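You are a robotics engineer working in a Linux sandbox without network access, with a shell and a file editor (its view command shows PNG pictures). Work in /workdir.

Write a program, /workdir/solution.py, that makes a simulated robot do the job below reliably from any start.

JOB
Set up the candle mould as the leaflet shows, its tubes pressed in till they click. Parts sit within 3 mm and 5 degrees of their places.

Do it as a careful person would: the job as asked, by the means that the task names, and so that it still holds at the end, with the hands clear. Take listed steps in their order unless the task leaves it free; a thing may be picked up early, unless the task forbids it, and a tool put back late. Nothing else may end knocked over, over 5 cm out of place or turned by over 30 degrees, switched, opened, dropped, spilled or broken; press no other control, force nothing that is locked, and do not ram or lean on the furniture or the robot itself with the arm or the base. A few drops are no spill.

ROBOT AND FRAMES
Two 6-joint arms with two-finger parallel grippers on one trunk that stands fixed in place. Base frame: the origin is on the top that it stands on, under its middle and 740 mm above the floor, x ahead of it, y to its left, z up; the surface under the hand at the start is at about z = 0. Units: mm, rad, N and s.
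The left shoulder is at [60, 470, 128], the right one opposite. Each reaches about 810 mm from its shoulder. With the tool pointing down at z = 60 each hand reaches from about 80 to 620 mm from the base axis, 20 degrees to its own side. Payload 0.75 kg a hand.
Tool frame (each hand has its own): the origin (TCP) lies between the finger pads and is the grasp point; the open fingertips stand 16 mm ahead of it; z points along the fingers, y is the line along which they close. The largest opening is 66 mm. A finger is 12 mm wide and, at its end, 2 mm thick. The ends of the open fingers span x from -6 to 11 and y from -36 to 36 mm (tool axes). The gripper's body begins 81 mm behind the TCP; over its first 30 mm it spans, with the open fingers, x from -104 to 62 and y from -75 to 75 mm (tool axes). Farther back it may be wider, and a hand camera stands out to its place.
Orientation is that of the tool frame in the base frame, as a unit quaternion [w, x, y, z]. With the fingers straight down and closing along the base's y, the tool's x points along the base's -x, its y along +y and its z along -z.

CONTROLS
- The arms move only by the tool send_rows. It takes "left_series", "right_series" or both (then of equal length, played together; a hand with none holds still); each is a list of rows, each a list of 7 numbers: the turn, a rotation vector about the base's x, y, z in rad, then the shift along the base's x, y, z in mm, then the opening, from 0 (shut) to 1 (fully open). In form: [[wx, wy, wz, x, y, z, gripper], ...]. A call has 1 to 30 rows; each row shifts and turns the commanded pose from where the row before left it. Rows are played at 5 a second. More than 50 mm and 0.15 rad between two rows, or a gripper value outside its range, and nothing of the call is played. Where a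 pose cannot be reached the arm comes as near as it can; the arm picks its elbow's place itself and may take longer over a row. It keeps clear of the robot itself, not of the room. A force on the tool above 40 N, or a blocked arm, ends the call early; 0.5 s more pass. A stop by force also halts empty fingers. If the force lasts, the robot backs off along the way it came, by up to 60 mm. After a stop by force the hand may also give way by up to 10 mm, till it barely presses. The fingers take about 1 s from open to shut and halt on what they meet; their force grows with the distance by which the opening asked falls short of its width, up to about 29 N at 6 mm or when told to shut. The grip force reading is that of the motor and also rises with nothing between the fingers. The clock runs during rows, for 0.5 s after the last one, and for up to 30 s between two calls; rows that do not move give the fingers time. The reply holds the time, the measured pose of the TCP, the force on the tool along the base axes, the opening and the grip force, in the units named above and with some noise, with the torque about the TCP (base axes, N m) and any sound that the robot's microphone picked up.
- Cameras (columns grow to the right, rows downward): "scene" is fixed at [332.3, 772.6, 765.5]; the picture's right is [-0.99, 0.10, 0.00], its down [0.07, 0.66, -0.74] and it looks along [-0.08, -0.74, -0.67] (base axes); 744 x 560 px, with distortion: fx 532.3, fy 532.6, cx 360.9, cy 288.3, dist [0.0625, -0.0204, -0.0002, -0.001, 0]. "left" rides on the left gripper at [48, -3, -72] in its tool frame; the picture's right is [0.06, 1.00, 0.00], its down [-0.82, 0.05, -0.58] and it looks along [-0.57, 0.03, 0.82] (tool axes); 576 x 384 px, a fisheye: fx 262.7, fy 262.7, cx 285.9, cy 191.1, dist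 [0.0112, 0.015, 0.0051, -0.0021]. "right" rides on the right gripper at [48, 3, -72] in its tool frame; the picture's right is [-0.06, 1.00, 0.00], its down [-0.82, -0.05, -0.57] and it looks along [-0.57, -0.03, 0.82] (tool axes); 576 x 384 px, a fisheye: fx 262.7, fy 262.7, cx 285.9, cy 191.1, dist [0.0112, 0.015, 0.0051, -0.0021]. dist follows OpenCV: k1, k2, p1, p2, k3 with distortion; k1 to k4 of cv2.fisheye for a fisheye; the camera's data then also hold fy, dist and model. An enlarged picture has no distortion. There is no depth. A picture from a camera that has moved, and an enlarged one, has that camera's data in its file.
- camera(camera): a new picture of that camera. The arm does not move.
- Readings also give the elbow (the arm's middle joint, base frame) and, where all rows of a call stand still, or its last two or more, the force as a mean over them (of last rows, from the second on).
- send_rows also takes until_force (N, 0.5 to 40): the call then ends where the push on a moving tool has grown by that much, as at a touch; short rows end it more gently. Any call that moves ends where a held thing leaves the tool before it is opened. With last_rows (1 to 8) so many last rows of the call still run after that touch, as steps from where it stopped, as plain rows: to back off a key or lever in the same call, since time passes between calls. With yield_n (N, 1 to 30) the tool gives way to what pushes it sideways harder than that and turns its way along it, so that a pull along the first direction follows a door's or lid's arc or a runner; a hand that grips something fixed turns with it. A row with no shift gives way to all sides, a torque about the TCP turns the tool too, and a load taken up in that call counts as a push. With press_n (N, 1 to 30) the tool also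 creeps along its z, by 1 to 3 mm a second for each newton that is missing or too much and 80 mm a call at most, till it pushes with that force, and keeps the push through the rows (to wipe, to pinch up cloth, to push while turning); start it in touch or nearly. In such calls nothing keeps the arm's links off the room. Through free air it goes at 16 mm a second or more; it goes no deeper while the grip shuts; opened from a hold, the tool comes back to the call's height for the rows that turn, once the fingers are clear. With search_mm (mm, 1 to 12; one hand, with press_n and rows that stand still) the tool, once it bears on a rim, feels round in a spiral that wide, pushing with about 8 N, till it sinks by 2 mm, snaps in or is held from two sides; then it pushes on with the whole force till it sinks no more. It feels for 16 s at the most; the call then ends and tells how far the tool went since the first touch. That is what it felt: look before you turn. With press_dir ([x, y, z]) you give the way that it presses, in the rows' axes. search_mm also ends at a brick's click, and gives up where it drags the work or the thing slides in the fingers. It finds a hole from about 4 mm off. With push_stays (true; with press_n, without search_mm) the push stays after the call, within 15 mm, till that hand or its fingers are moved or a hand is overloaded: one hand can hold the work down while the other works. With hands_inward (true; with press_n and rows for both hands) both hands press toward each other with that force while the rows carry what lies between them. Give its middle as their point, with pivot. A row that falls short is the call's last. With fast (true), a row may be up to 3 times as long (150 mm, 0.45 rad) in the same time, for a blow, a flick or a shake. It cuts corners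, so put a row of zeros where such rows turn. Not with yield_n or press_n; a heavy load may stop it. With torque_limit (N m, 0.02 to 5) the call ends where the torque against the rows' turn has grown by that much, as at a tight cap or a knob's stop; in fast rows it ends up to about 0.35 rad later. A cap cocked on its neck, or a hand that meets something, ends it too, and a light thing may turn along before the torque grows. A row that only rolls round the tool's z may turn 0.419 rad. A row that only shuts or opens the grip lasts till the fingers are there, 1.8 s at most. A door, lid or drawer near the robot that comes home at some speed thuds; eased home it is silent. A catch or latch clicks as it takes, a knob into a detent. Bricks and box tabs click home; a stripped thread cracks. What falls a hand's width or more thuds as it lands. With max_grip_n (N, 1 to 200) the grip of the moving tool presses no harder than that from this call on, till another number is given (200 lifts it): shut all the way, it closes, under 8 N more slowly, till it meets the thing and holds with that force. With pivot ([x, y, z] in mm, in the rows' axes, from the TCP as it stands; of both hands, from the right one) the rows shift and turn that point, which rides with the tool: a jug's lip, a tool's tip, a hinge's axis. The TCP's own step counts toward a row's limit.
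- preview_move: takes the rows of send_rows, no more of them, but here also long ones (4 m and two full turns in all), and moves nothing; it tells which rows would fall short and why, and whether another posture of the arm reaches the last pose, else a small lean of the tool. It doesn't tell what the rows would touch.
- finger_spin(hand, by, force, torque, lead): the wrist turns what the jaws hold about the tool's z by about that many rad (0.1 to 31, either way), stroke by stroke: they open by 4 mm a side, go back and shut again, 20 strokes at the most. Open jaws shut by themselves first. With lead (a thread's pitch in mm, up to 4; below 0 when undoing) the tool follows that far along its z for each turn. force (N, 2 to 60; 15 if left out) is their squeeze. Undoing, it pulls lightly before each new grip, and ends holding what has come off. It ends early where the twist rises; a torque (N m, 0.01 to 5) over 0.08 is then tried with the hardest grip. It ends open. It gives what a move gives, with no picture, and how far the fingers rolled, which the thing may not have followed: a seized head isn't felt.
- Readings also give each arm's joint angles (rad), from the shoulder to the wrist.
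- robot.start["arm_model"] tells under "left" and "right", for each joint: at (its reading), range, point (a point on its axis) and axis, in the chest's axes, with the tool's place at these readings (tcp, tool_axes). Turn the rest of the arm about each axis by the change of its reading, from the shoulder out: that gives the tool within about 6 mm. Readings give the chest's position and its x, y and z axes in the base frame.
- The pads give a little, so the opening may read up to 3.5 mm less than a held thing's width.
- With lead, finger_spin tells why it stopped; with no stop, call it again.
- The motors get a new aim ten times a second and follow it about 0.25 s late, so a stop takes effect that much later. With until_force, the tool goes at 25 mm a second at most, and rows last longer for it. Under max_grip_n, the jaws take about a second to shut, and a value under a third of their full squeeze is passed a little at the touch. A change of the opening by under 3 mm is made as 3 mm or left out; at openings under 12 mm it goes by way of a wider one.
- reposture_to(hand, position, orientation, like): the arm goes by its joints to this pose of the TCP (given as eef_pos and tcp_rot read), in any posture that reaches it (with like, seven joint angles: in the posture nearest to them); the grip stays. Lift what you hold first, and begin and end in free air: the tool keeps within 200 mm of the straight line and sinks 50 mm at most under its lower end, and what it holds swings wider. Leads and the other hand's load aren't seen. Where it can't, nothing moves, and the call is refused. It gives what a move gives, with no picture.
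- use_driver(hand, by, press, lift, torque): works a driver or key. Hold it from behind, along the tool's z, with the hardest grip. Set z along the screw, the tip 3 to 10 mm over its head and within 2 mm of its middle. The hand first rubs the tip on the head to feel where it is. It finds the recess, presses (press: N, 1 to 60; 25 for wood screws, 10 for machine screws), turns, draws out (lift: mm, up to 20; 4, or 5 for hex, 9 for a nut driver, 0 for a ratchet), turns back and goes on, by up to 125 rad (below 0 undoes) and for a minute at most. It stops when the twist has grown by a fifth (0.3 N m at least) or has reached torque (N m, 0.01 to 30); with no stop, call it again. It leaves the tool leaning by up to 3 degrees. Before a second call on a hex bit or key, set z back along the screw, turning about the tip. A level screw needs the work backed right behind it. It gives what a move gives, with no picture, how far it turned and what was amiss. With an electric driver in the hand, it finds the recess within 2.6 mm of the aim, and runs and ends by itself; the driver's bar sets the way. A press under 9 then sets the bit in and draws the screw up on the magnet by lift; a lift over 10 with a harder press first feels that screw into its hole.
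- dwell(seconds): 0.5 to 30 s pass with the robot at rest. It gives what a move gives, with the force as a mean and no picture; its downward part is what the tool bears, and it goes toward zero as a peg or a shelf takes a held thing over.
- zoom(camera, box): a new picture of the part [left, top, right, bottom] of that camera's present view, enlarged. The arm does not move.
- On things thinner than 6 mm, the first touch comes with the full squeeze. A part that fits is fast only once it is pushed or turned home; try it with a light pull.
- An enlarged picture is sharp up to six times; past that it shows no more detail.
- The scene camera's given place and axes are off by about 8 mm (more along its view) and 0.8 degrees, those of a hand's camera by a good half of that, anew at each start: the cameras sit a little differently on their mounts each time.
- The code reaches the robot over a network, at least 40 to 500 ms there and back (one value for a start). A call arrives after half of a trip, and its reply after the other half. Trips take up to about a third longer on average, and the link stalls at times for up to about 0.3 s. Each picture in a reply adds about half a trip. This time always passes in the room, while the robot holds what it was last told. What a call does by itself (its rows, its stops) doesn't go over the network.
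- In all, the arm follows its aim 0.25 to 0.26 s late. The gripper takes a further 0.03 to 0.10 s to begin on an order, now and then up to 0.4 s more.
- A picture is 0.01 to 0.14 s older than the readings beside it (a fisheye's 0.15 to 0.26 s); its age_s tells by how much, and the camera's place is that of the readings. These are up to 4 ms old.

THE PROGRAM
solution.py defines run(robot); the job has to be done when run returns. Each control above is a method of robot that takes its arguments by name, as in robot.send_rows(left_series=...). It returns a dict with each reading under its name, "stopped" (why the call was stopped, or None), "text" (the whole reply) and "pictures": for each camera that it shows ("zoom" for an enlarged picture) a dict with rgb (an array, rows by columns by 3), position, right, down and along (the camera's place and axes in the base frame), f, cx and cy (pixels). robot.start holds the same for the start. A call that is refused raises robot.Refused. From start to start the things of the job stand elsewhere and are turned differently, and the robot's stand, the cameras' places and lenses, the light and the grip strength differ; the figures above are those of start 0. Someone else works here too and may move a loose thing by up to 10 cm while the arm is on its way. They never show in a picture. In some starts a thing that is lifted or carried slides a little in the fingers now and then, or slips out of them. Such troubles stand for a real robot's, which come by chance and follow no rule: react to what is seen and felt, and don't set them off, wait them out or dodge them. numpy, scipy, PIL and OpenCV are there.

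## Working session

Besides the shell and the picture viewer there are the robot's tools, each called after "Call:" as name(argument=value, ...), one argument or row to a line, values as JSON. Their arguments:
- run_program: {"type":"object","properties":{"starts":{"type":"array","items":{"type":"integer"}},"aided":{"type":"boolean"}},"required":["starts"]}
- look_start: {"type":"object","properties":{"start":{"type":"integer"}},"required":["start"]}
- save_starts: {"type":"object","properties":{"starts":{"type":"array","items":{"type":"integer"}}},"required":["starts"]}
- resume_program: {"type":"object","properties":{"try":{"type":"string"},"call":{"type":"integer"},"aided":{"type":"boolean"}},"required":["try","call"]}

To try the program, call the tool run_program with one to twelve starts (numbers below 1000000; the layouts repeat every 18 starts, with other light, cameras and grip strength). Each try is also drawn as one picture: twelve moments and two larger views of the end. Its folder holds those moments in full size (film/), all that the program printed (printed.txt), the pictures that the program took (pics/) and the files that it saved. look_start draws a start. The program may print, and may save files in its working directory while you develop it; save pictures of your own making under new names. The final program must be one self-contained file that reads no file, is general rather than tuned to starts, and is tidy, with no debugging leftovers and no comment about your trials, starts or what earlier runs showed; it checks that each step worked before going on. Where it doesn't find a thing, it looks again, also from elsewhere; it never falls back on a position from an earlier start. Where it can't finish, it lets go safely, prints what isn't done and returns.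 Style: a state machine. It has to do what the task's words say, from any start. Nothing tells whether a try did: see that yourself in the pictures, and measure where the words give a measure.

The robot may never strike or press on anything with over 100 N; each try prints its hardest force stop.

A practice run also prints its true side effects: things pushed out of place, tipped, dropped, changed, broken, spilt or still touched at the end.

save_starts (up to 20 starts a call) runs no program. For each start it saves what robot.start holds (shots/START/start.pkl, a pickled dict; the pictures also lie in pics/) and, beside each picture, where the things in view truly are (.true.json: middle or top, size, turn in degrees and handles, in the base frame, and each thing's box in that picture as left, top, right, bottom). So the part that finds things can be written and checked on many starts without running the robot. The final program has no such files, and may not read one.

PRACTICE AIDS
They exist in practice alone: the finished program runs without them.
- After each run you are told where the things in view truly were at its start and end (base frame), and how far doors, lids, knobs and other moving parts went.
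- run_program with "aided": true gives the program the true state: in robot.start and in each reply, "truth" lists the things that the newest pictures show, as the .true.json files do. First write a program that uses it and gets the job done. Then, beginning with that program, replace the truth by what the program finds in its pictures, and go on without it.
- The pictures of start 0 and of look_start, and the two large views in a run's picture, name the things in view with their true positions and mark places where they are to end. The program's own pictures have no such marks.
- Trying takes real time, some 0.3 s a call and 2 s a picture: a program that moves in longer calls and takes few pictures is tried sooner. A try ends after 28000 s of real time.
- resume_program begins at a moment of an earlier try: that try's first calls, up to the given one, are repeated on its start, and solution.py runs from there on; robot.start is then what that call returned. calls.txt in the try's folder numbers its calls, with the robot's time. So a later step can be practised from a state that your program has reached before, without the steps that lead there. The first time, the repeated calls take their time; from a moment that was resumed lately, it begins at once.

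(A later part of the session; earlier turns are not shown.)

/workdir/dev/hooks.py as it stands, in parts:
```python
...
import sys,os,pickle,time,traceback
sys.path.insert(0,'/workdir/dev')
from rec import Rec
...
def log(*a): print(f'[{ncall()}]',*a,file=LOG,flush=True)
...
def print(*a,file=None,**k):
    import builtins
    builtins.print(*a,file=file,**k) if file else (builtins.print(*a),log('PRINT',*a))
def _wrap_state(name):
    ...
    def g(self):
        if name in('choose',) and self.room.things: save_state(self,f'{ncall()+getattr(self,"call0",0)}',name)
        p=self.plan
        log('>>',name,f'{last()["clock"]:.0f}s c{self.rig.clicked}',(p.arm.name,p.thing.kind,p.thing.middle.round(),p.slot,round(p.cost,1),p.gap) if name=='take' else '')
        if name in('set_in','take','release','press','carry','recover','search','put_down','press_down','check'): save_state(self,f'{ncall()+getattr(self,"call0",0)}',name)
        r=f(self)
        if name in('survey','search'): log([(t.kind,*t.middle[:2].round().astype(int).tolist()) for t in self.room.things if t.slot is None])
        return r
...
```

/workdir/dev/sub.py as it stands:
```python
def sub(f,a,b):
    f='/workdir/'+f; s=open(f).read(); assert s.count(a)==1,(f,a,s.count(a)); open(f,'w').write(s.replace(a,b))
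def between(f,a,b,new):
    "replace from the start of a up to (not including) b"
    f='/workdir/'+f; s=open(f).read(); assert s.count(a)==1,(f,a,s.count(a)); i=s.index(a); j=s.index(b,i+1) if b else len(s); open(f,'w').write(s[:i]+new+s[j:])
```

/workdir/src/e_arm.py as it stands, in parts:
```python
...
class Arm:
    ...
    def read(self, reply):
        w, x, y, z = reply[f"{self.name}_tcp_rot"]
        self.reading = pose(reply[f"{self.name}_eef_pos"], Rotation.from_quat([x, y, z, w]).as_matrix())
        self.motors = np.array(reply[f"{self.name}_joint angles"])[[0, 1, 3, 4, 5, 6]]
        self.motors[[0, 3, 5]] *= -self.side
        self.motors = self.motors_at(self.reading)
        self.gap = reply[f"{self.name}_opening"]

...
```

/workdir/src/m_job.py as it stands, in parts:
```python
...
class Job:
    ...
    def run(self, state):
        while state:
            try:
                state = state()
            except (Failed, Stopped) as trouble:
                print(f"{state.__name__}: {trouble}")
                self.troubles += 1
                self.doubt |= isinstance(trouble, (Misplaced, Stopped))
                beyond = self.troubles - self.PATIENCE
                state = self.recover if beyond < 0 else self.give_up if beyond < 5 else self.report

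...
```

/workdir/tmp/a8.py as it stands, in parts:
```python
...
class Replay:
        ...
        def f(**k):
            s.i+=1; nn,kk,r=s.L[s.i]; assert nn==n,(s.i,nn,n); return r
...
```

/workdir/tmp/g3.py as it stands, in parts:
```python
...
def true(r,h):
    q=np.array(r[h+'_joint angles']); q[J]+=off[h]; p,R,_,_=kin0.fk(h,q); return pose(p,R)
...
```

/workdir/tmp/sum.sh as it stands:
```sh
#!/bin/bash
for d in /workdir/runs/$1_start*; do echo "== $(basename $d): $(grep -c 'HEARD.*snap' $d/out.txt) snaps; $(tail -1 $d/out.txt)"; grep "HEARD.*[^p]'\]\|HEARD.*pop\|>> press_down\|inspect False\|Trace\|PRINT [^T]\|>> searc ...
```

Call:
run_program(
  starts=[108,109,114,118,119,125],
)

```text
start 108: the program ran to its end; ended at 711 s after 373 calls; force stops 0; side effects: none; picture: runs/032_start108/film.png
truly, at the start (base frame, mm): pouring pan middle [304.0, 391.0, 13.0], turned 9.0 degrees; wick bar middle [25.0, 196.0, 9.0], turned 128.0 degrees; wick pin middle [11.0, -237.0, 79.0], turned 95.0 degrees; wick pin middle [6.0, -178.0, 79.0], turned 95.0 degrees; wick pin middle [2.0, -118.0, 79.0], turned 95.0 degrees; mould tube middle [311.0, -255.0, 14.0], turned -22.0 degrees; mould tube middle [211.0, -273.0, 14.0], turned -178.0 degrees; mould tube middle [255.0, 132.0, 14.0], turned -169.0 degrees; tube block middle [299.0, -165.0, 11.0], turned 71.0 degrees; pin block middle [7.0, -178.0, 25.0], turned 94.0 degrees
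truly, at the end (base frame, mm): pouring pan middle [191.0, 49.0, 147.0], turned -90.0 degrees; wick bar middle [192.0, 49.0, 158.0], turned 90.0 degrees; wick pin middle [192.0, 49.0, 111.0], turned 18.0 degrees; wick pin middle [191.0, -11.0, 111.0], turned 54.0 degrees; wick pin middle [192.0, 109.0, 111.0], turned 31.0 degrees; mould tube middle [190.0, -10.0, 80.0], turned -163.0 degrees; mould tube middle [190.0, 50.0, 80.0], turned -179.0 degrees; mould tube middle [190.0, 110.0, 80.0], turned -76.0 degrees; tube block middle [299.0, -165.0, 11.0], turned 71.0 degrees
The candle mould is set up.

start 109: the program ran to its end; ended at 815 s after 398 calls; force stops 0; side effects: none; picture: runs/032_start109/film.png
truly, at the start (base frame, mm): pouring pan middle [328.0, 230.0, 13.0], turned -2.0 degrees; wick bar middle [145.0, 138.0, 9.0], turned 15.0 degrees; wick pin middle [99.0, -309.0, 79.0], turned 90.0 degrees; wick pin middle [99.0, -249.0, 79.0], turned 90.0 degrees; wick pin middle [99.0, -189.0, 79.0], turned 90.0 degrees; mould tube middle [164.0, -308.0, 14.0], turned 7.0 degrees; mould tube middle [267.0, -430.0, 14.0], turned 89.0 degrees; mould tube middle [-34.0, -180.0, 14.0], turned -14.0 degrees; tube block middle [220.0, -270.0, 11.0], turned 90.0 degrees; pin block middle [100.0, -250.0, 25.0], turned 90.0 degrees
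truly, at the end (base frame, mm): pouring pan middle [189.0, -1.0, 147.0], turned -90.0 degrees; wick bar middle [189.0, -1.0, 158.0], turned -90.0 degrees; wick pin middle [189.0, -1.0, 111.0], turned 16.0 degrees; wick pin middle [188.0, 58.0, 111.0], turned 84.0 degrees; wick pin middle [189.0, -62.0, 111.0], turned -166.0 degrees; mould tube middle [190.0, 0.0, 80.0], turned -105.0 degrees; mould tube middle [190.0, 60.0, 80.0], turned -104.0 degrees; mould tube middle [190.0, -60.0, 80.0], turned -134.0 degrees; tube block middle [220.0, -270.0, 11.0], turned 90.0 degrees; pin block middle [100.0, -250.0, 25.0], turned 90.0 degrees
The candle mould is set up.

start 114: the program ran to its end; ended at 772 s after 377 calls; force stops 0; side effects: none; picture: runs/032_start114/film.png
truly, at the start (base frame, mm): pouring pan middle [152.0, -255.0, 13.0], turned -11.0 degrees; wick bar middle [334.0, -180.0, 9.0], turned 130.0 degrees; wick pin middle [424.0, 238.0, 79.0], turned -81.0 degrees; wick pin middle [434.0, 179.0, 79.0], turned -81.0 degrees; wick pin middle [443.0, 120.0, 79.0], turned -81.0 degrees; mould tube middle [246.0, 104.0, 60.0], turned 52.0 degrees; mould tube middle [214.0, 35.0, 14.0], turned -35.0 degrees; mould tube middle [214.0, -71.0, 14.0], turned -3.0 degrees; pin block middle [432.0, 180.0, 25.0], turned -81.0 degrees; tube block middle [280.0, 320.0, 11.0], turned -90.0 degrees; leaflet middle [669.0, 22.0, 133.0], turned -85.0 degrees
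truly, at the end (base frame, mm): pouring pan middle [310.0, 50.0, 147.0], turned 90.0 degrees; wick bar middle [310.0, 49.0, 158.0], turned 90.0 degrees; wick pin middle [310.0, 108.0, 111.0], turned -43.0 degrees; wick pin middle [309.0, 49.0, 111.0], turned -43.0 degrees; wick pin middle [310.0, -11.0, 111.0], turned -76.0 degrees; mould tube middle [310.0, 50.0, 80.0], turned -17.0 degrees; mould tube middle [310.0, -10.0, 80.0], turned -170.0 degrees; mould tube middle [310.0, 110.0, 80.0], turned 73.0 degrees; tube block middle [280.0, 320.0, 11.0], turned -90.0 degrees; pin block middle [432.0, 180.0, 25.0], turned -81.0 degrees
take: the tube is not under the hand
The candle mould is set up.

start 118: the program ran to its end; ended at 878 s after 427 calls; force stops 0; side effects: none; picture: runs/032_start118/film.png
truly, at the start (base frame, mm): pouring pan middle [47.0, -281.0, 13.0], turned -1.0 degrees; wick bar middle [343.0, -187.0, 9.0], turned 110.0 degrees; wick pin middle [296.0, 208.0, 79.0], turned -79.0 degrees; wick pin middle [308.0, 149.0, 79.0], turned -79.0 degrees; wick pin middle [320.0, 90.0, 79.0], turned -79.0 degrees; mould tube middle [66.0, 152.0, 14.0], turned 167.0 degrees; mould tube middle [180.0, 339.0, 14.0], turned -118.0 degrees; mould tube middle [311.0, -21.0, 14.0], turned -157.0 degrees; pin block middle [306.0, 149.0, 25.0], turned -79.0 degrees; tube block middle [180.0, 220.0, 11.0], turned -90.0 degrees; leaflet middle [543.0, -115.0, 133.0], turned -91.0 degrees
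truly, at the end (base frame, mm): pouring pan middle [210.0, -51.0, 147.0], turned 90.0 degrees; wick bar middle [211.0, -52.0, 158.0], turned -90.0 degrees; wick pin middle [210.0, 8.0, 111.0], turned -167.0 degrees; wick pin middle [210.0, -51.0, 111.0], turned -98.0 degrees; wick pin middle [211.0, -111.0, 111.0], turned -105.0 degrees; mould tube middle [210.0, 10.0, 80.0], turned 46.0 degrees; mould tube middle [210.0, -110.0, 80.0], turned 107.0 degrees; mould tube middle [210.0, -50.0, 80.0], turned 45.0 degrees; tube block middle [180.0, 220.0, 11.0], turned -90.0 degrees; pin block middle [307.0, 149.0, 25.0], turned -79.0 degrees
take: the tube is not under the hand
The candle mould is set up.

start 119: the program ran to its end; ended at 809 s after 405 calls; force stops 0; side effects: none; picture: runs/032_start119/film.png
truly, at the start (base frame, mm): pouring pan middle [271.0, -362.0, 13.0], turned 150.0 degrees; wick bar middle [409.0, -190.0, 9.0], turned 62.0 degrees; wick pin middle [316.0, 352.0, 79.0], turned -79.0 degrees; wick pin middle [328.0, 293.0, 79.0], turned -79.0 degrees; wick pin middle [339.0, 234.0, 79.0], turned -79.0 degrees; mould tube middle [401.0, 8.0, 14.0], turned -105.0 degrees; mould tube middle [223.0, 121.0, 60.0], turned 147.0 degrees; mould tube middle [448.0, 142.0, 14.0], turned 154.0 degrees; pin block middle [327.0, 294.0, 25.0], turned -79.0 degrees; tube block middle [230.0, 270.0, 11.0], turned -90.0 degrees; leaflet middle [662.0, -68.0, 133.0], turned -90.0 degrees
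truly, at the end (base frame, mm): pouring pan middle [260.0, -1.0, 147.0], turned 90.0 degrees; wick bar middle [259.0, -2.0, 158.0], turned 90.0 degrees; wick pin middle [258.0, 58.0, 111.0], turned -76.0 degrees; wick pin middle [258.0, -2.0, 111.0], turned -41.0 degrees; wick pin middle [259.0, -62.0, 111.0], turned -91.0 degrees; mould tube middle [260.0, -60.0, 80.0], turned -178.0 degrees; mould tube middle [260.0, 0.0, 80.0], turned 90.0 degrees; mould tube middle [260.0, 60.0, 80.0], turned 45.0 degrees; pin block middle [325.0, 294.0, 25.0], turned -79.0 degrees; tube block middle [230.0, 270.0, 11.0], turned -90.0 degrees
take: the bar is not under the hand
The candle mould is set up.

start 125: the program ran to its end; ended at 759 s after 349 calls; force stops 0; side effects: none; picture: runs/032_start125/film.png
truly, at the start (base frame, mm): pouring pan middle [190.0, -224.0, 13.0], turned 104.0 degrees; wick bar middle [432.0, -234.0, 9.0], turned -131.0 degrees; wick pin middle [470.0, 160.0, 79.0], turned -91.0 degrees; wick pin middle [469.0, 100.0, 79.0], turned -91.0 degrees; wick pin middle [468.0, 40.0, 79.0], turned -91.0 degrees; mould tube middle [401.0, 281.0, 14.0], turned 9.0 degrees; mould tube middle [209.0, 385.0, 14.0], turned -167.0 degrees; mould tube middle [382.0, -179.0, 14.0], turned 81.0 degrees; tube block middle [280.0, 220.0, 11.0], turned -90.0 degrees; pin block middle [468.0, 101.0, 25.0], turned -91.0 degrees; leaflet middle [666.0, 9.0, 133.0], turned -79.0 degrees
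truly, at the end (base frame, mm): pouring pan middle [310.0, -49.0, 147.0], turned 89.0 degrees; wick bar middle [310.0, -48.0, 158.0], turned 89.0 degrees; wick pin middle [311.0, 11.0, 111.0], turned -178.0 degrees; wick pin middle [310.0, -108.0, 111.0], turned -75.0 degrees; wick pin middle [310.0, -49.0, 111.0], turned -75.0 degrees; mould tube middle [310.0, -50.0, 80.0], turned -15.0 degrees; mould tube middle [310.0, 10.0, 80.0], turned -1.0 degrees; mould tube middle [310.0, -110.0, 80.0], turned -180.0 degrees; tube block middle [280.0, 220.0, 11.0], turned -90.0 degrees
The candle mould is set up.
```

```bash
cd /workdir; ls runs/032_start119 | grep -v "^state_" ; cat runs/032_start119/printed.txt; ls shots | head -3; ls shots/0 shots/0/pics; python3 -c "
import json,glob
print(open(glob.glob('/workdir/shots/0/**/*scene.true.json',recursive=True)[0]).read()[:900])"; tmp/sum.sh 032
```

```text
calls.txt
film
film.png
fits
log.pkl
out.txt
pics
printed.txt
solution.py
take: the bar is not under the hand
The candle mould is set up.
0
1
10
shots/0:
pics
start.pkl

shots/0/pics:
000_left.json
000_left.png
000_left.true.json
000_right.json
000_right.png
000_right.true.json
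000_scene.json
000_scene.png
000_scene.true.json
{"time_s": 0.0, "things": [{"name": "pouring pan", "centre": [304.0, 391.0, 13.0], "size": [190.0, 54.0, 25.0], "yaw": 9.0, "tilt": 0, "foot_top_z": [0.0, 25.0], "box": [297, 464, 433, 542]}, {"name": "wick bar", "centre": [25.0, 196.0, 9.0], "size": [181.0, 16.0, 18.0], "yaw": 128.0, "tilt": 0, "foot_top_z": [0.0, 18.0], "box": [463, 345, 557, 413]}, {"name": "wick pin", "centre": [11.0, -237.0, 79.0], "size": [16.0, 16.0, 148.0], "yaw": 95.0, "tilt": 1, "foot_top_z": [5.0, 153.0], "box": [456, 182, 466, 222]}, {"name": "wick pin", "centre": [6.0, -178.0, 79.0], "size": [16.0, 16.0, 148.0], "yaw": 95.0, "tilt": 1, "foot_top_z": [5.0, 153.0], "box": [465, 195, 475, 237]}, {"name": "wick pin", "centre": [2.0, -118.0, 79.0], "size": [16.0, 16.0, 148.0], "yaw": 95.0, "tilt": 1, "foot_top_z": [5.0, 153.0], "box": [475, 211, 485, 247]}, {"name": "mould tube", "centre": [311.0, -255.0, 14.0], 
== 032_start108: 3 snaps; [373] END real 619 cpu 93 MB 423
[80]    HEARD ['heard: snap'] play ['push', 'push', 'press_held', 'press', 'g']
[116] >> press_down 252s c1 
[128]    HEARD ['heard: snap'] play ['push', 'push', 'bear_down', 'press_down', 'g']
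[167] >> press_down 345s c2 
[178]    HEARD ['heard: snap'] play ['push', 'push', 'bear_down', 'press_down', 'g']
[369]    inspect False pan [ 0.   1.8 -0.2  2.2  1.6 -5.1]
== 032_start109: 3 snaps; [398] END real 667 cpu 92 MB 430
[78]    HEARD ['heard: snap'] play ['push', 'push', 'press_held', 'press', 'g']
[116]    HEARD ['heard: snap'] play ['push', 'push', 'press_held', 'press', 'g']
[134] >> put_down 291s c2 
[175]    HEARD ['heard: snap'] play ['push', 'push', 'press_held', 'press', 'g']
== 032_start114: 3 snaps; [377] END real 689 cpu 131 MB 441
[82]    HEARD ['heard: snap'] play ['push', 'push', 'press_held', 'press', 'g']
[93] PRINT take: the tube is not under the hand
[94] >> search 252s c1 
[139] >> press_down 344s c1 
[156]    HEARD ['heard: snap'] play ['push', 'push', 'bear_down', 'press_down', 'g']
[189]    HEARD ['heard: snap'] play ['push', 'push', 'press_held', 'press', 'g']
== 032_start118: 3 snaps; [427] END real 737 cpu 107 MB 442
[86] >> press_down 200s c0 
[103]    HEARD ['heard: snap'] play ['push', 'push', 'bear_down', 'press_down', 'g']
[114] PRINT take: the tube is not under the hand
[115] >> search 266s c1 
[155] >> press_down 350s c1 
[172]    HEARD ['heard: snap'] play ['push', 'push', 'bear_down', 'press_down', 'g']
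[190] >> put_down 414s c2 
[230]    HEARD ['heard: snap'] play ['push', 'push', 'press_held', 'press', 'g']
== 032_start119: 3 snaps; [405] END real 704 cpu 114 MB 441
[84] >> press_down 203s c0 
[101]    HEARD ['heard: snap'] play ['push', 'push', 'bear_down', 'press_down', 'g']
[144]    HEARD ['heard: snap'] play ['push', 'push', 'press_held', 'press', 'g']
[182]    HEARD ['heard: snap'] play ['push', 'push', 'press_held', 'press', 'g']
[231] PRINT take: the bar is not under the hand
[232] >> search 500s c3 
[400]    inspect False pin [ 0.  -0.7  0.   1.1 -3.   0.1]
== 032_start125: 3 snaps; [349] END real 626 cpu 93 MB 443
[81]    HEARD ['heard: snap'] play ['push', 'push', 'press_held', 'press', 'g']
[112]    HEARD ['heard: snap'] play ['push', 'push', 'press_held', 'press', 'g']
[129] >> put_down 318s c2 
[164]    HEARD ['heard: snap'] play ['push', 'push', 'press_held', 'press', 'g']
```

View /workdir/runs/032_start119/film.png

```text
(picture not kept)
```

```bash
cd /workdir && cat > tmp/e1.py <<'EOF'
import sys; sys.path.insert(0,'/workdir/dev')
from sub import *
sub('src/m_job.py','''            except (Failed, Stopped) as trouble:
''','''            except Exception as trouble:    # whatever goes wrong, the hands have to end clear
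''')
sub('dev/hooks.py','''        r=f(self)
''','''        try: r=f(self)
        except (Failed,Stopped): raise
        except Exception: log(traceback.format_exc()); raise
''')
EOF
python3 tmp/e1.py; time python3 tmp/mc.py tube pan bar pin
```

```text
tube graspable 0.96 cheap 0.9 108
pan graspable 1.0 cheap 0.33 108
bar graspable 0.96 cheap 0.48 108
pin graspable 0.96 cheap 0.56 108
real	5m28.251s
user	7m50.086s
sys	0m2.417s
```

```bash
cd /workdir && ls && cat dev/build.sh && wc -l src/*.py && cat tmp/sum.sh
```

```text
__pycache__
bak
dev
pics
runs
shots
solution.py
src
start0
tmp
#!/bin/bash
cd /workdir; cat src/[a-y]_*.py "$@" > solution.py; python3 -m py_compile solution.py && wc -l solution.py
    97 src/a_geom.py
   165 src/b_shape.py
   169 src/c_parts.py
   233 src/d_view.py
   288 src/e_arm.py
   161 src/f_room.py
   277 src/g_find.py
    95 src/h_calib.py
   238 src/i_plan.py
   205 src/j_scout.py
   211 src/k_hands.py
   253 src/m_job.py
  2392 total
#!/bin/bash
for d in /workdir/runs/$1_start*; do echo "== $(basename $d): $(grep -c 'HEARD.*snap' $d/out.txt) snaps; $(tail -1 $d/out.txt)"; grep "HEARD.*[^p]'\]\|HEARD.*pop\|>> press_down\|inspect False\|Trace\|PRINT [^T]\|>> search\|>> put_down\|lowered False" $d/out.txt | cut -c1-${2:-140}; done
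```

```bash
cd /workdir && cat src/m_job.py
```

```text
# ------------------------------------------------------------------ the job

ORDER = (("tube", SLOTS), ("pan", (0.0,)), ("bar", (0.0,)), ("pin", SLOTS))


class Job:
    """A state machine: each state is a method that does one step and gives the next state."""
    PATIENCE = 12   # troubles that it bears without getting any further
    PRESSES = 24    # times that it presses on a tube at the most

    def __init__(self, robot):
        self.rig = Rig(robot)
        self.room = Room(self.rig)
        self.scout, self.planner = Scout(self.rig, self.room), Planner(self.room)
        self.hands = Hands(self.rig, self.room, self.scout)
        self.plan = self.last_seen = None
        self.troubles = self.furthest = self.misfits = self.presses = 0
        self.tried_grasps, self.unproven, self.doubt = [], [], False

    def run(self, state):
        while state:
            try:
                state = state()
            except Exception as trouble:    # whatever goes wrong, the hands have to end clear
                print(f"{state.__name__}: {trouble}")
                self.troubles += 1
                self.doubt |= isinstance(trouble, (Misplaced, Stopped))
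                beyond = self.troubles - self.PATIENCE
                state = self.recover if beyond < 0 else self.give_up if beyond < 5 else self.report

    def seated(self, *kinds):
        return [thing for thing in self.room.things if thing.slot is not None and thing.kind in kinds]

    def due(self):
        """The kind of part whose turn it is, and its empty places."""
        for kind, slots in ORDER:
            empty = [slot for slot in slots if all(thing.slot != slot for thing in self.seated(kind))]
            if empty:
                return kind, empty
        return None, []

    def unpressed(self):
        return max(len(self.seated("tube")) - self.rig.clicked, 0)

    def press_is_due(self):
        """Tubes are pressed home before the pan goes on; those that come loose later, at the very end."""
        return self.unpressed() and self.presses < self.PRESSES and not (self.due()[0] and self.seated("pan"))

    def lose(self, thing):
        self.last_seen = thing.middle * (1, 1, 0)
        if thing in self.room.things:
            self.room.things.remove(thing)

    def survey(self):
        if not self.scout.first_survey():
            raise Failed("the base cannot be found")
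        return self.choose

    def choose(self):
        self.plan, (kind, slots) = None, self.due()
        if self.doubt:
            return self.check
        if len(self.seated(*PART_BALLS)) > self.furthest:
            self.furthest, self.troubles = len(self.seated(*PART_BALLS)), 0
        if self.press_is_due():
            return self.press_down
        if kind is None:
            return self.finish
        loose = [thing for thing in self.room.all(kind) if thing.slot is None]
        if len(loose) < len(slots):
            return self.search
        for thing in loose:
            if not thing.sure and not (kind == "pin" and thing.upright) and not self.scout.examine(thing):
                self.lose(thing)
                self.room.mirages.append(thing)
                raise Failed(f"the {kind} is not where it was")
        plans = [plan for thing in loose for plan in self.planner.plans(thing, slots)]
        if not plans:
            loose[0].sure = False
            raise Failed(f"no hand can take the {kind}")
        self.planner.look_ahead(plans, loose, slots)
        self.plan = min(plans, key=lambda plan: plan.cost + 12 * sum(
            np.abs(twist_between(tool, plan.thing.T @ plan.grasp) / (0.2, 0.2, 0.2, 9, 9, 9)).max() < 1
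            for tool in self.tried_grasps))
        return self.take

    def search(self):
        kind, views, tried = self.due()[0], [], []
        for view in self.scout.search_views(self.last_seen):
            self.scout.refresh(view)
            views = [*views[-3:], view]
            if self.scout.missing()[kind] > 0 and len(views) > 1:
                self.scout.hunt(kind, views, tried)
            if self.scout.missing()[kind] <= 0:
                return self.choose
        self.room.mirages.clear()
        raise Misplaced(f"a {kind} cannot be found")

    def take(self):
        plan, self.misfits = self.plan, 0
        self.tried_grasps.append(plan.thing.T @ plan.grasp)
        self.hands.approach(plan)
        self.hands.grasp(plan)
        self.hands.lift(plan.arm, LIFTS[plan.thing.kind])
        return self.carry

    def carry(self):
        arm, thing = self.plan.arm, self.plan.thing
        if self.misfits > 4:
            return self.put_down
        if not self.scout.find_held(arm):
            self.misfits += 2
            self.scout.park(arm)
            raise Failed(f"the {thing.kind} cannot be made out in the hand")
        held = replace(self.plan, grasp=inv(arm.in_hand))
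        plans = self.planner.finished([held], self.due()[1])
        if not plans:
            return self.put_down if thing.kind == "tube" else self.hand_over
        self.plan = min(plans, key=lambda plan: plan.cost + 10 * (plan.slot != held.slot))
        self.misfits += 1
        self.scout.take_turn(arm)
        self.hands.go_above(arm, shifted(self.plan.goal @ held.grasp, Z * ENTRIES[thing.kind]), (35, 22))
        return self.set_in

    def hand_over(self):
        giver, self.misfits = self.plan.arm, self.misfits + 1
        found = self.planner.handing_over(giver, self.due()[1])
        if not found:
            return self.put_down
        try:
            self.hands.pass_on(giver, *found)
        finally:
            self.plan = self.plan if giver.holding else found[1]
        return self.carry

    def set_in(self):
        plan = self.plan
        plan.goal = self.hands.line_up(plan)
        if not self.hands.lower(plan.arm, plan.goal):
            raise Failed(f"the {plan.thing.kind} does not go in")
        return self.press if plan.thing.kind == "tube" else self.release

    def press(self):
        self.presses += 1
        if self.hands.press_held(self.plan.arm, self.plan.goal, min(self.rig.clicked, len(self.seated("tube")))):
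            self.plan.thing.pressed = self.presses
        return self.release

    def release(self):
        plan, self.plan = self.plan, None
        plan.thing.slot = plan.slot
        self.hands.let_go(plan.arm, plan.goal)
        self.doubt |= not self.hands.inspect(plan.arm, plan.thing)[0]
        self.doubt |= self.due()[0] is None and not self.unpressed()
        return self.choose

    def press_down(self):
        """The sounds don't tell which tube is loose, so the tubes are pressed from above in turn."""
        tube = min(self.seated("tube"), key=lambda tube: tube.pressed)
        tube.pressed = self.presses = self.presses + 1
        plan = self.planner.pressing(tube)
        if not np.isfinite(plan.cost):
            raise Misplaced("no hand can press on the tube")
        self.hands.bear_down(plan)
        self.doubt = self.due()[0] is None and not self.unpressed()
        return self.choose

    def check(self):
        """Look over the mould: its parts may have left their places, and a lost one may have fallen in."""
        kind, slots = self.due()
        lost = [Thing(kind, self.planner.seat(kind, slot), slot) for slot in slots if self.scout.missing()[kind] > 0]
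        self.unproven, elsewhere = self.seated("pan", "bar", "pin") or self.seated("tube"), {}
        for arm in self.scout.face(apply(self.room.one("base").T, Z * SEATS["bar"]), 200, 0.7, self.room.things):
            view = self.rig.view(arm) if lost else None
            fallen = [thing for thing in lost if agreement([view], thing, self.room.scenery()) > 0.45][:1]
            self.room.things += fallen
            self.unproven, lost = self.unproven + fallen, []
            verdicts = {thing: self.hands.inspect(arm, thing) for thing in self.unproven}
            elsewhere.update({thing: T for thing, (_, T) in verdicts.items() if T is not None})
            self.unproven = [thing for thing, (sits, _) in verdicts.items() if not sits]
            if not self.unproven:
                break
        self.doubt = False
        for kind, _ in reversed(ORDER):     # a part is taken anew only if nothing rests on it
            for thing in [thing for thing in self.unproven if thing.kind == kind]:
                self.unproven.remove(thing)
                thing.T, thing.slot, thing.pressed = elsewhere.get(thing, thing.T), None, 0
                self.troubles += 1
                print(f"check: the {kind} does not sit in its place")
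                if thing not in elsewhere:
                    self.lose(thing)
            if self.seated(kind):
                break
        return self.choose if self.troubles < self.PATIENCE else self.give_up

    def put_down(self):
        arm = self.plan.arm
        goal = self.planner.resting_place(arm, self.due()[1])
        if goal is None:
            self.scout.park(arm)
            raise Failed(f"the {arm.holding.kind} cannot be laid down")
        self.hands.go_above(arm, goal @ inv(arm.in_hand), (60, 40))
        self.hands.lay_down(arm, goal)
        self.troubles += 1
        return self.choose if self.troubles < self.PATIENCE else self.give_up

    def recover(self):
        """Get the hand clear after a trouble, and go on with what it still holds."""
        if not self.plan:
            for arm in self.rig.arms:
                if self.room.clearance(arm, arm.q) < 8:
                    self.rig.line(arm, backed(arm.tool, HOVER + 20), 6, free=False)
            return self.choose if self.room.things else self.survey
        arm, thing = self.plan.arm, self.plan.thing
        if arm.holding and arm.gap > SHUT:
            self.hands.lift(arm, 0)
            return self.carry
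        if arm.holding:
            thing.T, arm.holding, self.doubt = arm.carried, None, True
            self.rig.call("dwell", seconds=2)
        self.rig.set_gap(arm, self.plan.gap)
        if np.linalg.norm(arm.tool[:3, 3] - thing.middle) < 110:
            self.rig.line(arm, backed(arm.tool, 30), 10)
        self.lose(thing)
        return self.choose

    def give_up(self):
        """Lay down what a hand still holds: in a free place or, failing that, right below."""
        arm = self.plan and self.plan.arm
        if arm and arm.holding and self.troubles < self.PATIENCE + 2:
            return self.put_down if self.recover() == self.carry else self.finish
        if arm and arm.holding:
            self.hands.lay_down(arm, self.planner.place_below(arm))
        return self.finish

    def finish(self):
        for arm in sorted(self.rig.arms, key=lambda arm: abs(arm.tool[1, 3])):
            self.scout.park(arm)
        return self.choose if self.troubles < self.PATIENCE and self.press_is_due() else self.report

    def report(self):
        undone = [f"{len(slots) - len(self.seated(kind))} {kind}(s) not set in"
                  for kind, slots in ORDER if len(self.seated(kind)) < len(slots)]
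        undone += [f"{self.unpressed()} tube(s) not heard to click"] * bool(self.unpressed())
        undone += [f"the {thing.kind} not seen to sit right" for thing in self.unproven]
        print("Not done: " + ", ".join(undone) if undone else "The candle mould is set up.")


def run(robot):
    job = Job(robot)
    job.run(job.survey)
```

```bash
cd /workdir && dev/build.sh && cp -r src bak/src_033 && grep -n "import\|open(" solution.py | head -30
```

```text
2392 solution.py
1:import itertools
2:from contextlib import suppress
3:from dataclasses import dataclass, replace
5:import cv2
6:import numpy as np
7:from scipy.optimize import least_squares
8:from scipy.spatial import ConvexHull
9:from scipy.spatial.transform import Rotation
```

Call:
run_program(
  starts=[126,127,128,129,130,131],
)

```text
start 126: the program ran to its end; ended at 777 s after 374 calls; force stops 0; side effects: none; picture: runs/033_start126/film.png
truly, at the start (base frame, mm): pouring pan middle [304.0, 391.0, 13.0], turned 9.0 degrees; wick bar middle [25.0, 196.0, 9.0], turned 128.0 degrees; wick pin middle [11.0, -237.0, 79.0], turned 95.0 degrees; wick pin middle [6.0, -178.0, 79.0], turned 95.0 degrees; wick pin middle [2.0, -118.0, 79.0], turned 95.0 degrees; mould tube middle [311.0, -255.0, 14.0], turned -22.0 degrees; mould tube middle [211.0, -273.0, 14.0], turned -178.0 degrees; mould tube middle [255.0, 132.0, 14.0], turned -169.0 degrees; tube block middle [299.0, -165.0, 11.0], turned 71.0 degrees; pin block middle [7.0, -178.0, 25.0], turned 94.0 degrees
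truly, at the end (base frame, mm): pouring pan middle [190.0, 51.0, 147.0], turned -90.0 degrees; wick bar middle [190.0, 51.0, 158.0], turned -90.0 degrees; wick pin middle [190.0, 52.0, 111.0], turned 28.0 degrees; wick pin middle [189.0, -9.0, 111.0], turned 71.0 degrees; wick pin middle [190.0, 111.0, 111.0], turned 43.0 degrees; mould tube middle [190.0, -10.0, 80.0], turned -160.0 degrees; mould tube middle [190.0, 110.0, 80.0], turned 1.0 degrees; mould tube middle [190.0, 50.0, 80.0], turned -78.0 degrees; tube block middle [299.0, -165.0, 11.0], turned 71.0 degrees
take: the bar is not under the hand
The candle mould is set up.

start 127: the program ran to its end; ended at 385 s after 169 calls; force stops 0; side effects: none; picture: runs/033_start127/film.png
truly, at the start (base frame, mm): pouring pan middle [328.0, 230.0, 13.0], turned -2.0 degrees; wick bar middle [145.0, 138.0, 9.0], turned 15.0 degrees; wick pin middle [99.0, -309.0, 79.0], turned 90.0 degrees; wick pin middle [99.0, -249.0, 79.0], turned 90.0 degrees; wick pin middle [99.0, -189.0, 79.0], turned 90.0 degrees; mould tube middle [164.0, -308.0, 14.0], turned 7.0 degrees; mould tube middle [267.0, -430.0, 14.0], turned 90.0 degrees; mould tube middle [-34.0, -180.0, 14.0], turned -14.0 degrees; tube block middle [220.0, -270.0, 11.0], turned 90.0 degrees; pin block middle [100.0, -250.0, 25.0], turned 90.0 degrees
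truly, at the end (base frame, mm): pouring pan middle [328.0, 230.0, 13.0], turned -2.0 degrees; wick bar middle [145.0, 138.0, 9.0], turned 15.0 degrees; wick pin middle [99.0, -309.0, 79.0], turned 90.0 degrees; wick pin middle [99.0, -249.0, 79.0], turned 90.0 degrees; wick pin middle [99.0, -189.0, 79.0], turned 90.0 degrees; mould tube middle [164.0, -308.0, 14.0], turned 7.0 degrees; mould tube middle [190.0, 60.0, 80.0], turned -32.0 degrees; mould tube middle [190.0, -60.0, 80.0], turned -135.0 degrees; tube block middle [220.0, -270.0, 11.0], turned 90.0 degrees; pin block middle [100.0, -250.0, 25.0], turned 90.0 degrees
carry: stopped in row 9 (right hand): the held thing left the tool; the commanded pose is now the measured one
choose: no hand can take the tube
choose: no hand can take the tube
choose: no hand can take the tube
choose: no hand can take the tube
choose: no hand can take the tube
choose: no hand can take the tube
choose: no hand can take the tube
choose: no hand can take the tube
choose: no hand can take the tube
choose: no hand can take the tube
choose: no hand can take the tube
choose: no hand can take the tube
Not done: 1 tube(s) not set in, 1 pan(s) not set in, 1 bar(s) not set in, 3 pin(s) not set in

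start 128: the program ran to its end; ended at 742 s after 373 calls; force stops 0; side effects: none; picture: runs/033_start128/film.png
truly, at the start (base frame, mm): pouring pan middle [193.0, -308.0, 13.0], turned 135.0 degrees; wick bar middle [438.0, -159.0, 9.0], turned -161.0 degrees; wick pin middle [536.0, 260.0, 79.0], turned -99.0 degrees; wick pin middle [526.0, 201.0, 79.0], turned -99.0 degrees; wick pin middle [517.0, 142.0, 79.0], turned -99.0 degrees; mould tube middle [418.0, 178.0, 14.0], turned -110.0 degrees; mould tube middle [281.0, 491.0, 14.0], turned 47.0 degrees; mould tube middle [381.0, 284.0, 14.0], turned 167.0 degrees; tube block middle [280.0, 320.0, 11.0], turned -90.0 degrees; pin block middle [525.0, 202.0, 25.0], turned -99.0 degrees
truly, at the end (base frame, mm): pouring pan middle [310.0, 49.0, 147.0], turned -90.0 degrees; wick bar middle [310.0, 49.0, 158.0], turned -91.0 degrees; wick pin middle [310.0, 48.0, 111.0], turned -61.0 degrees; wick pin middle [310.0, 109.0, 111.0], turned -74.0 degrees; wick pin middle [310.0, -11.0, 111.0], turned -74.0 degrees; mould tube middle [310.0, -10.0, 80.0], turned -30.0 degrees; mould tube middle [310.0, 50.0, 80.0], turned -18.0 degrees; mould tube middle [310.0, 110.0, 80.0], turned 78.0 degrees; tube block middle [280.0, 320.0, 11.0], turned -90.0 degrees; pin block middle [525.0, 202.0, 25.0], turned -100.0 degrees
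take: the tube is not under the hand
The candle mould is set up.

start 129: the program ran to its end; ended at 697 s after 357 calls; force stops 0; side effects: none; picture: runs/033_start129/film.png
truly, at the start (base frame, mm): pouring pan middle [283.0, -318.0, 13.0], turned 135.0 degrees; wick bar middle [170.0, -18.0, 9.0], turned 100.0 degrees; wick pin middle [517.0, 226.0, 79.0], turned -119.0 degrees; wick pin middle [487.0, 174.0, 79.0], turned -119.0 degrees; wick pin middle [458.0, 122.0, 79.0], turned -119.0 degrees; mould tube middle [527.0, 340.0, 14.0], turned 25.0 degrees; mould tube middle [149.0, 165.0, 14.0], turned 32.0 degrees; mould tube middle [280.0, 378.0, 14.0], turned 95.0 degrees; pin block middle [487.0, 175.0, 25.0], turned -119.0 degrees; tube block middle [280.0, 220.0, 11.0], turned -90.0 degrees; leaflet middle [691.0, -141.0, 133.0], turned -89.0 degrees
truly, at the end (base frame, mm): pouring pan middle [311.0, -51.0, 147.0], turned -90.0 degrees; wick bar middle [311.0, -51.0, 158.0], turned 90.0 degrees; wick pin middle [311.0, -51.0, 111.0], turned -115.0 degrees; wick pin middle [310.0, 9.0, 111.0], turned -91.0 degrees; wick pin middle [311.0, -111.0, 111.0], turned -105.0 degrees; mould tube middle [310.0, 10.0, 80.0], turned 61.0 degrees; mould tube middle [310.0, -110.0, 80.0], turned 179.0 degrees; mould tube middle [310.0, -50.0, 80.0], turned -12.0 degrees; tube block middle [280.0, 220.0, 11.0], turned -90.0 degrees; pin block middle [486.0, 175.0, 25.0], turned -119.0 degrees
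The candle mould is set up.

start 130: the program ran to its end; ended at 758 s after 363 calls; force stops 0; side effects: none; picture: runs/033_start130/film.png
truly, at the start (base frame, mm): pouring pan middle [198.0, -256.0, 13.0], turned 122.0 degrees; wick bar middle [387.0, -409.0, 9.0], turned 123.0 degrees; wick pin middle [387.0, 245.0, 79.0], turned -102.0 degrees; wick pin middle [374.0, 186.0, 79.0], turned -102.0 degrees; wick pin middle [362.0, 127.0, 79.0], turned -102.0 degrees; mould tube middle [148.0, -31.0, 14.0], turned -66.0 degrees; mould tube middle [253.0, 402.0, 14.0], turned 21.0 degrees; mould tube middle [243.0, -46.0, 14.0], turned -10.0 degrees; pin block middle [373.0, 187.0, 25.0], turned -102.0 degrees; tube block middle [280.0, 220.0, 11.0], turned -90.0 degrees; leaflet middle [568.0, -71.0, 133.0], turned -98.0 degrees
truly, at the end (base frame, mm): pouring pan middle [310.0, -50.0, 147.0], turned 90.0 degrees; wick bar middle [311.0, -50.0, 158.0], turned 90.0 degrees; wick pin middle [310.0, 10.0, 111.0], turned -84.0 degrees; wick pin middle [311.0, -50.0, 111.0], turned -46.0 degrees; wick pin middle [311.0, -110.0, 111.0], turned -45.0 degrees; mould tube middle [310.0, 10.0, 80.0], turned 88.0 degrees; mould tube middle [310.0, -50.0, 80.0], turned 103.0 degrees; mould tube middle [310.0, -110.0, 80.0], turned 180.0 degrees; tube block middle [280.0, 220.0, 11.0], turned -90.0 degrees; pin block middle [373.0, 187.0, 25.0], turned -102.0 degrees
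set_in: the pan does not go in
The candle mould is set up.

start 131: the program ran to its end; ended at 850 s after 405 calls; force stops 0; side effects: none; picture: runs/033_start131/film.png
truly, at the start (base frame, mm): pouring pan middle [492.0, -353.0, 13.0], turned 157.0 degrees; wick bar middle [391.0, -218.0, 9.0], turned 167.0 degrees; wick pin middle [359.0, 306.0, 79.0], turned -67.0 degrees; wick pin middle [383.0, 251.0, 79.0], turned -67.0 degrees; wick pin middle [407.0, 196.0, 79.0], turned -67.0 degrees; mould tube middle [325.0, 101.0, 14.0], turned -83.0 degrees; mould tube middle [164.0, -2.0, 14.0], turned -53.0 degrees; mould tube middle [185.0, 186.0, 14.0], turned 163.0 degrees; tube block middle [280.0, 220.0, 11.0], turned -90.0 degrees; pin block middle [381.0, 251.0, 25.0], turned -67.0 degrees; leaflet middle [667.0, -29.0, 133.0], turned -77.0 degrees
truly, at the end (base frame, mm): pouring pan middle [310.0, -50.0, 147.0], turned -90.0 degrees; wick bar middle [310.0, -50.0, 158.0], turned 91.0 degrees; wick pin middle [310.0, -51.0, 111.0], turned -47.0 degrees; wick pin middle [309.0, 10.0, 111.0], turned -177.0 degrees; wick pin middle [311.0, -110.0, 111.0], turned -115.0 degrees; mould tube middle [310.0, -50.0, 80.0], turned 44.0 degrees; mould tube middle [310.0, -110.0, 80.0], turned 178.0 degrees; mould tube middle [310.0, 10.0, 80.0], turned -44.0 degrees; pin block middle [381.0, 252.0, 25.0], turned -66.0 degrees; tube block middle [280.0, 220.0, 11.0], turned -90.0 degrees
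The candle mould is set up.
```

View /workdir/runs/033_start127/film.png

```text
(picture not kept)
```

```bash
cd /workdir && ls runs/033_start127 runs/033_start127/pics | head -120 | tr '\n' ' '; cat runs/033_start127/calls.txt | cut -c1-150 | tail -80
```

```text
runs/033_start127: calls.txt film film.png pics printed.txt solution.py  runs/033_start127/pics: 000_left.json 000_left.png 000_right.json 000_right.png 000_scene.json 000_scene.png 005_left.json 005_left.png 006_zoom.json 006_zoom.png 007_zoom.json 007_zoom.png 010_left.json 010_left.png 011_zoom.json 011_zoom.png 014_left.json 014_left.png 016_left.json 016_left.png 018_zoom.json 018_zoom.png 021_left.json 021_left.png 023_left.json 023_left.png 024_zoom.json 024_zoom.png 027_left.json 027_left.png 028_zoom.json 028_zoom.png 033_right.json 033_right.png 034_zoom.json 034_zoom.png 035_zoom.json 035_zoom.png 038_right.json 038_right.png 039_zoom.json 039_zoom.png 042_right.json 042_right.png 045_right.json 045_right.png 046_zoom.json 046_zoom.png 049_right.json 049_right.png 051_right.json 051_right.png 054_right.json 054_right.png 055_zoom.json 055_zoom.png 058_zoom.json 058_zoom.png 062_zoom.json 062_zoom.png 064_zoom.json 064_zoom.png 068_right.json 068_right.png 072_zoom.json 072_zoom.png 074_zoom.json 074_zoom.png 080_zoom.json 080_zoom.png 084_zoom.json 084_zoom.png 090_zoom.json 090_zoom.png 092_zoom.json 092_zoom.png 102_zoom.json 102_zoom.png 107_right.json 107_right.png 111_zoom.json 111_zoom.png 113_zoom.json 113_zoom.png 124_zoom.json 124_zoom.png 132_right.json 132_right.png 133_zoom.json 133_zoom.png 136_right.json 136_right.png 138_zoom.json 138_zoom.png 140_right.json 140_right.png 144_zoom.json 144_zoom.png 146_zoom.json 146_zoom.png 155_zoom.json 155_zoom.png 159_zoom.json 159_zoom.png 164_zoom.json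 164_zoom.png 167_zoom.json 167_zoom.png 176_zoom.json 176_zoom.png 180_zoom.json 90 220.3 s send_rows
91 221.9 s send_rows
92 223.4 s send_rows
93 224.9 s send_rows
94 226.9 s send_rows
95 228.4 s send_rows
96 230.0 s send_rows
97 231.5 s send_rows
98 234.1 s send_rows
99 234.3 s zoom
100 239.5 s send_rows
101 242.2 s dwell
102 244.1 s send_rows
103 246.3 s send_rows
104 248.2 s send_rows
105 252.5 s send_rows
106 252.7 s camera
107 253.3 s zoom
108 258.3 s send_rows
109 258.5 s camera
110 261.7 s send_rows
111 261.9 s zoom
112 269.8 s send_rows
113 270.0 s camera
114 272.0 s send_rows
115 274.5 s send_rows
116 274.8 s zoom
117 276.9 s send_rows
118 277.1 s zoom
119 279.2 s send_rows
120 280.7 s send_rows
121 282.6 s send_rows
122 284.2 s send_rows
123 285.7 s send_rows
124 287.4 s send_rows
125 290.0 s send_rows
126 290.2 s zoom
127 298.2 s send_rows
128 304.1 s send_rows
129 304.4 s zoom
130 306.6 s send_rows
131 308.1 s send_rows
132 309.7 s send_rows
133 311.2 s send_rows
134 311.4 s zoom
135 313.7 s send_rows
136 315.2 s send_rows
137 315.5 s zoom
138 319.5 s send_rows
139 321.8 s send_rows
140 324.2 s send_rows
141 326.5 s send_rows
142 327.8 s send_rows
143 329.4 s send_rows
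144 331.7 s send_rows
145 331.9 s zoom
146 335.7 s send_rows
147 340.1 s send_rows
148 340.3 s zoom
149 344.0 s send_rows
150 344.4 s zoom
151 348.2 s send_rows
152 348.4 s zoom
153 351.7 s send_rows
154 351.9 s zoom
155 355.8 s send_rows
156 356.0 s zoom
157 359.5 s send_rows
158 359.7 s zoom
159 363.4 s send_rows
160 363.6 s zoom
161 367.1 s send_rows
162 367.3 s zoom
163 371.0 s send_rows
164 371.2 s zoom
165 374.7 s send_rows
166 374.9 s zoom
167 378.4 s send_rows
168 378.6 s zoom
169 384.9 s send_rows
```

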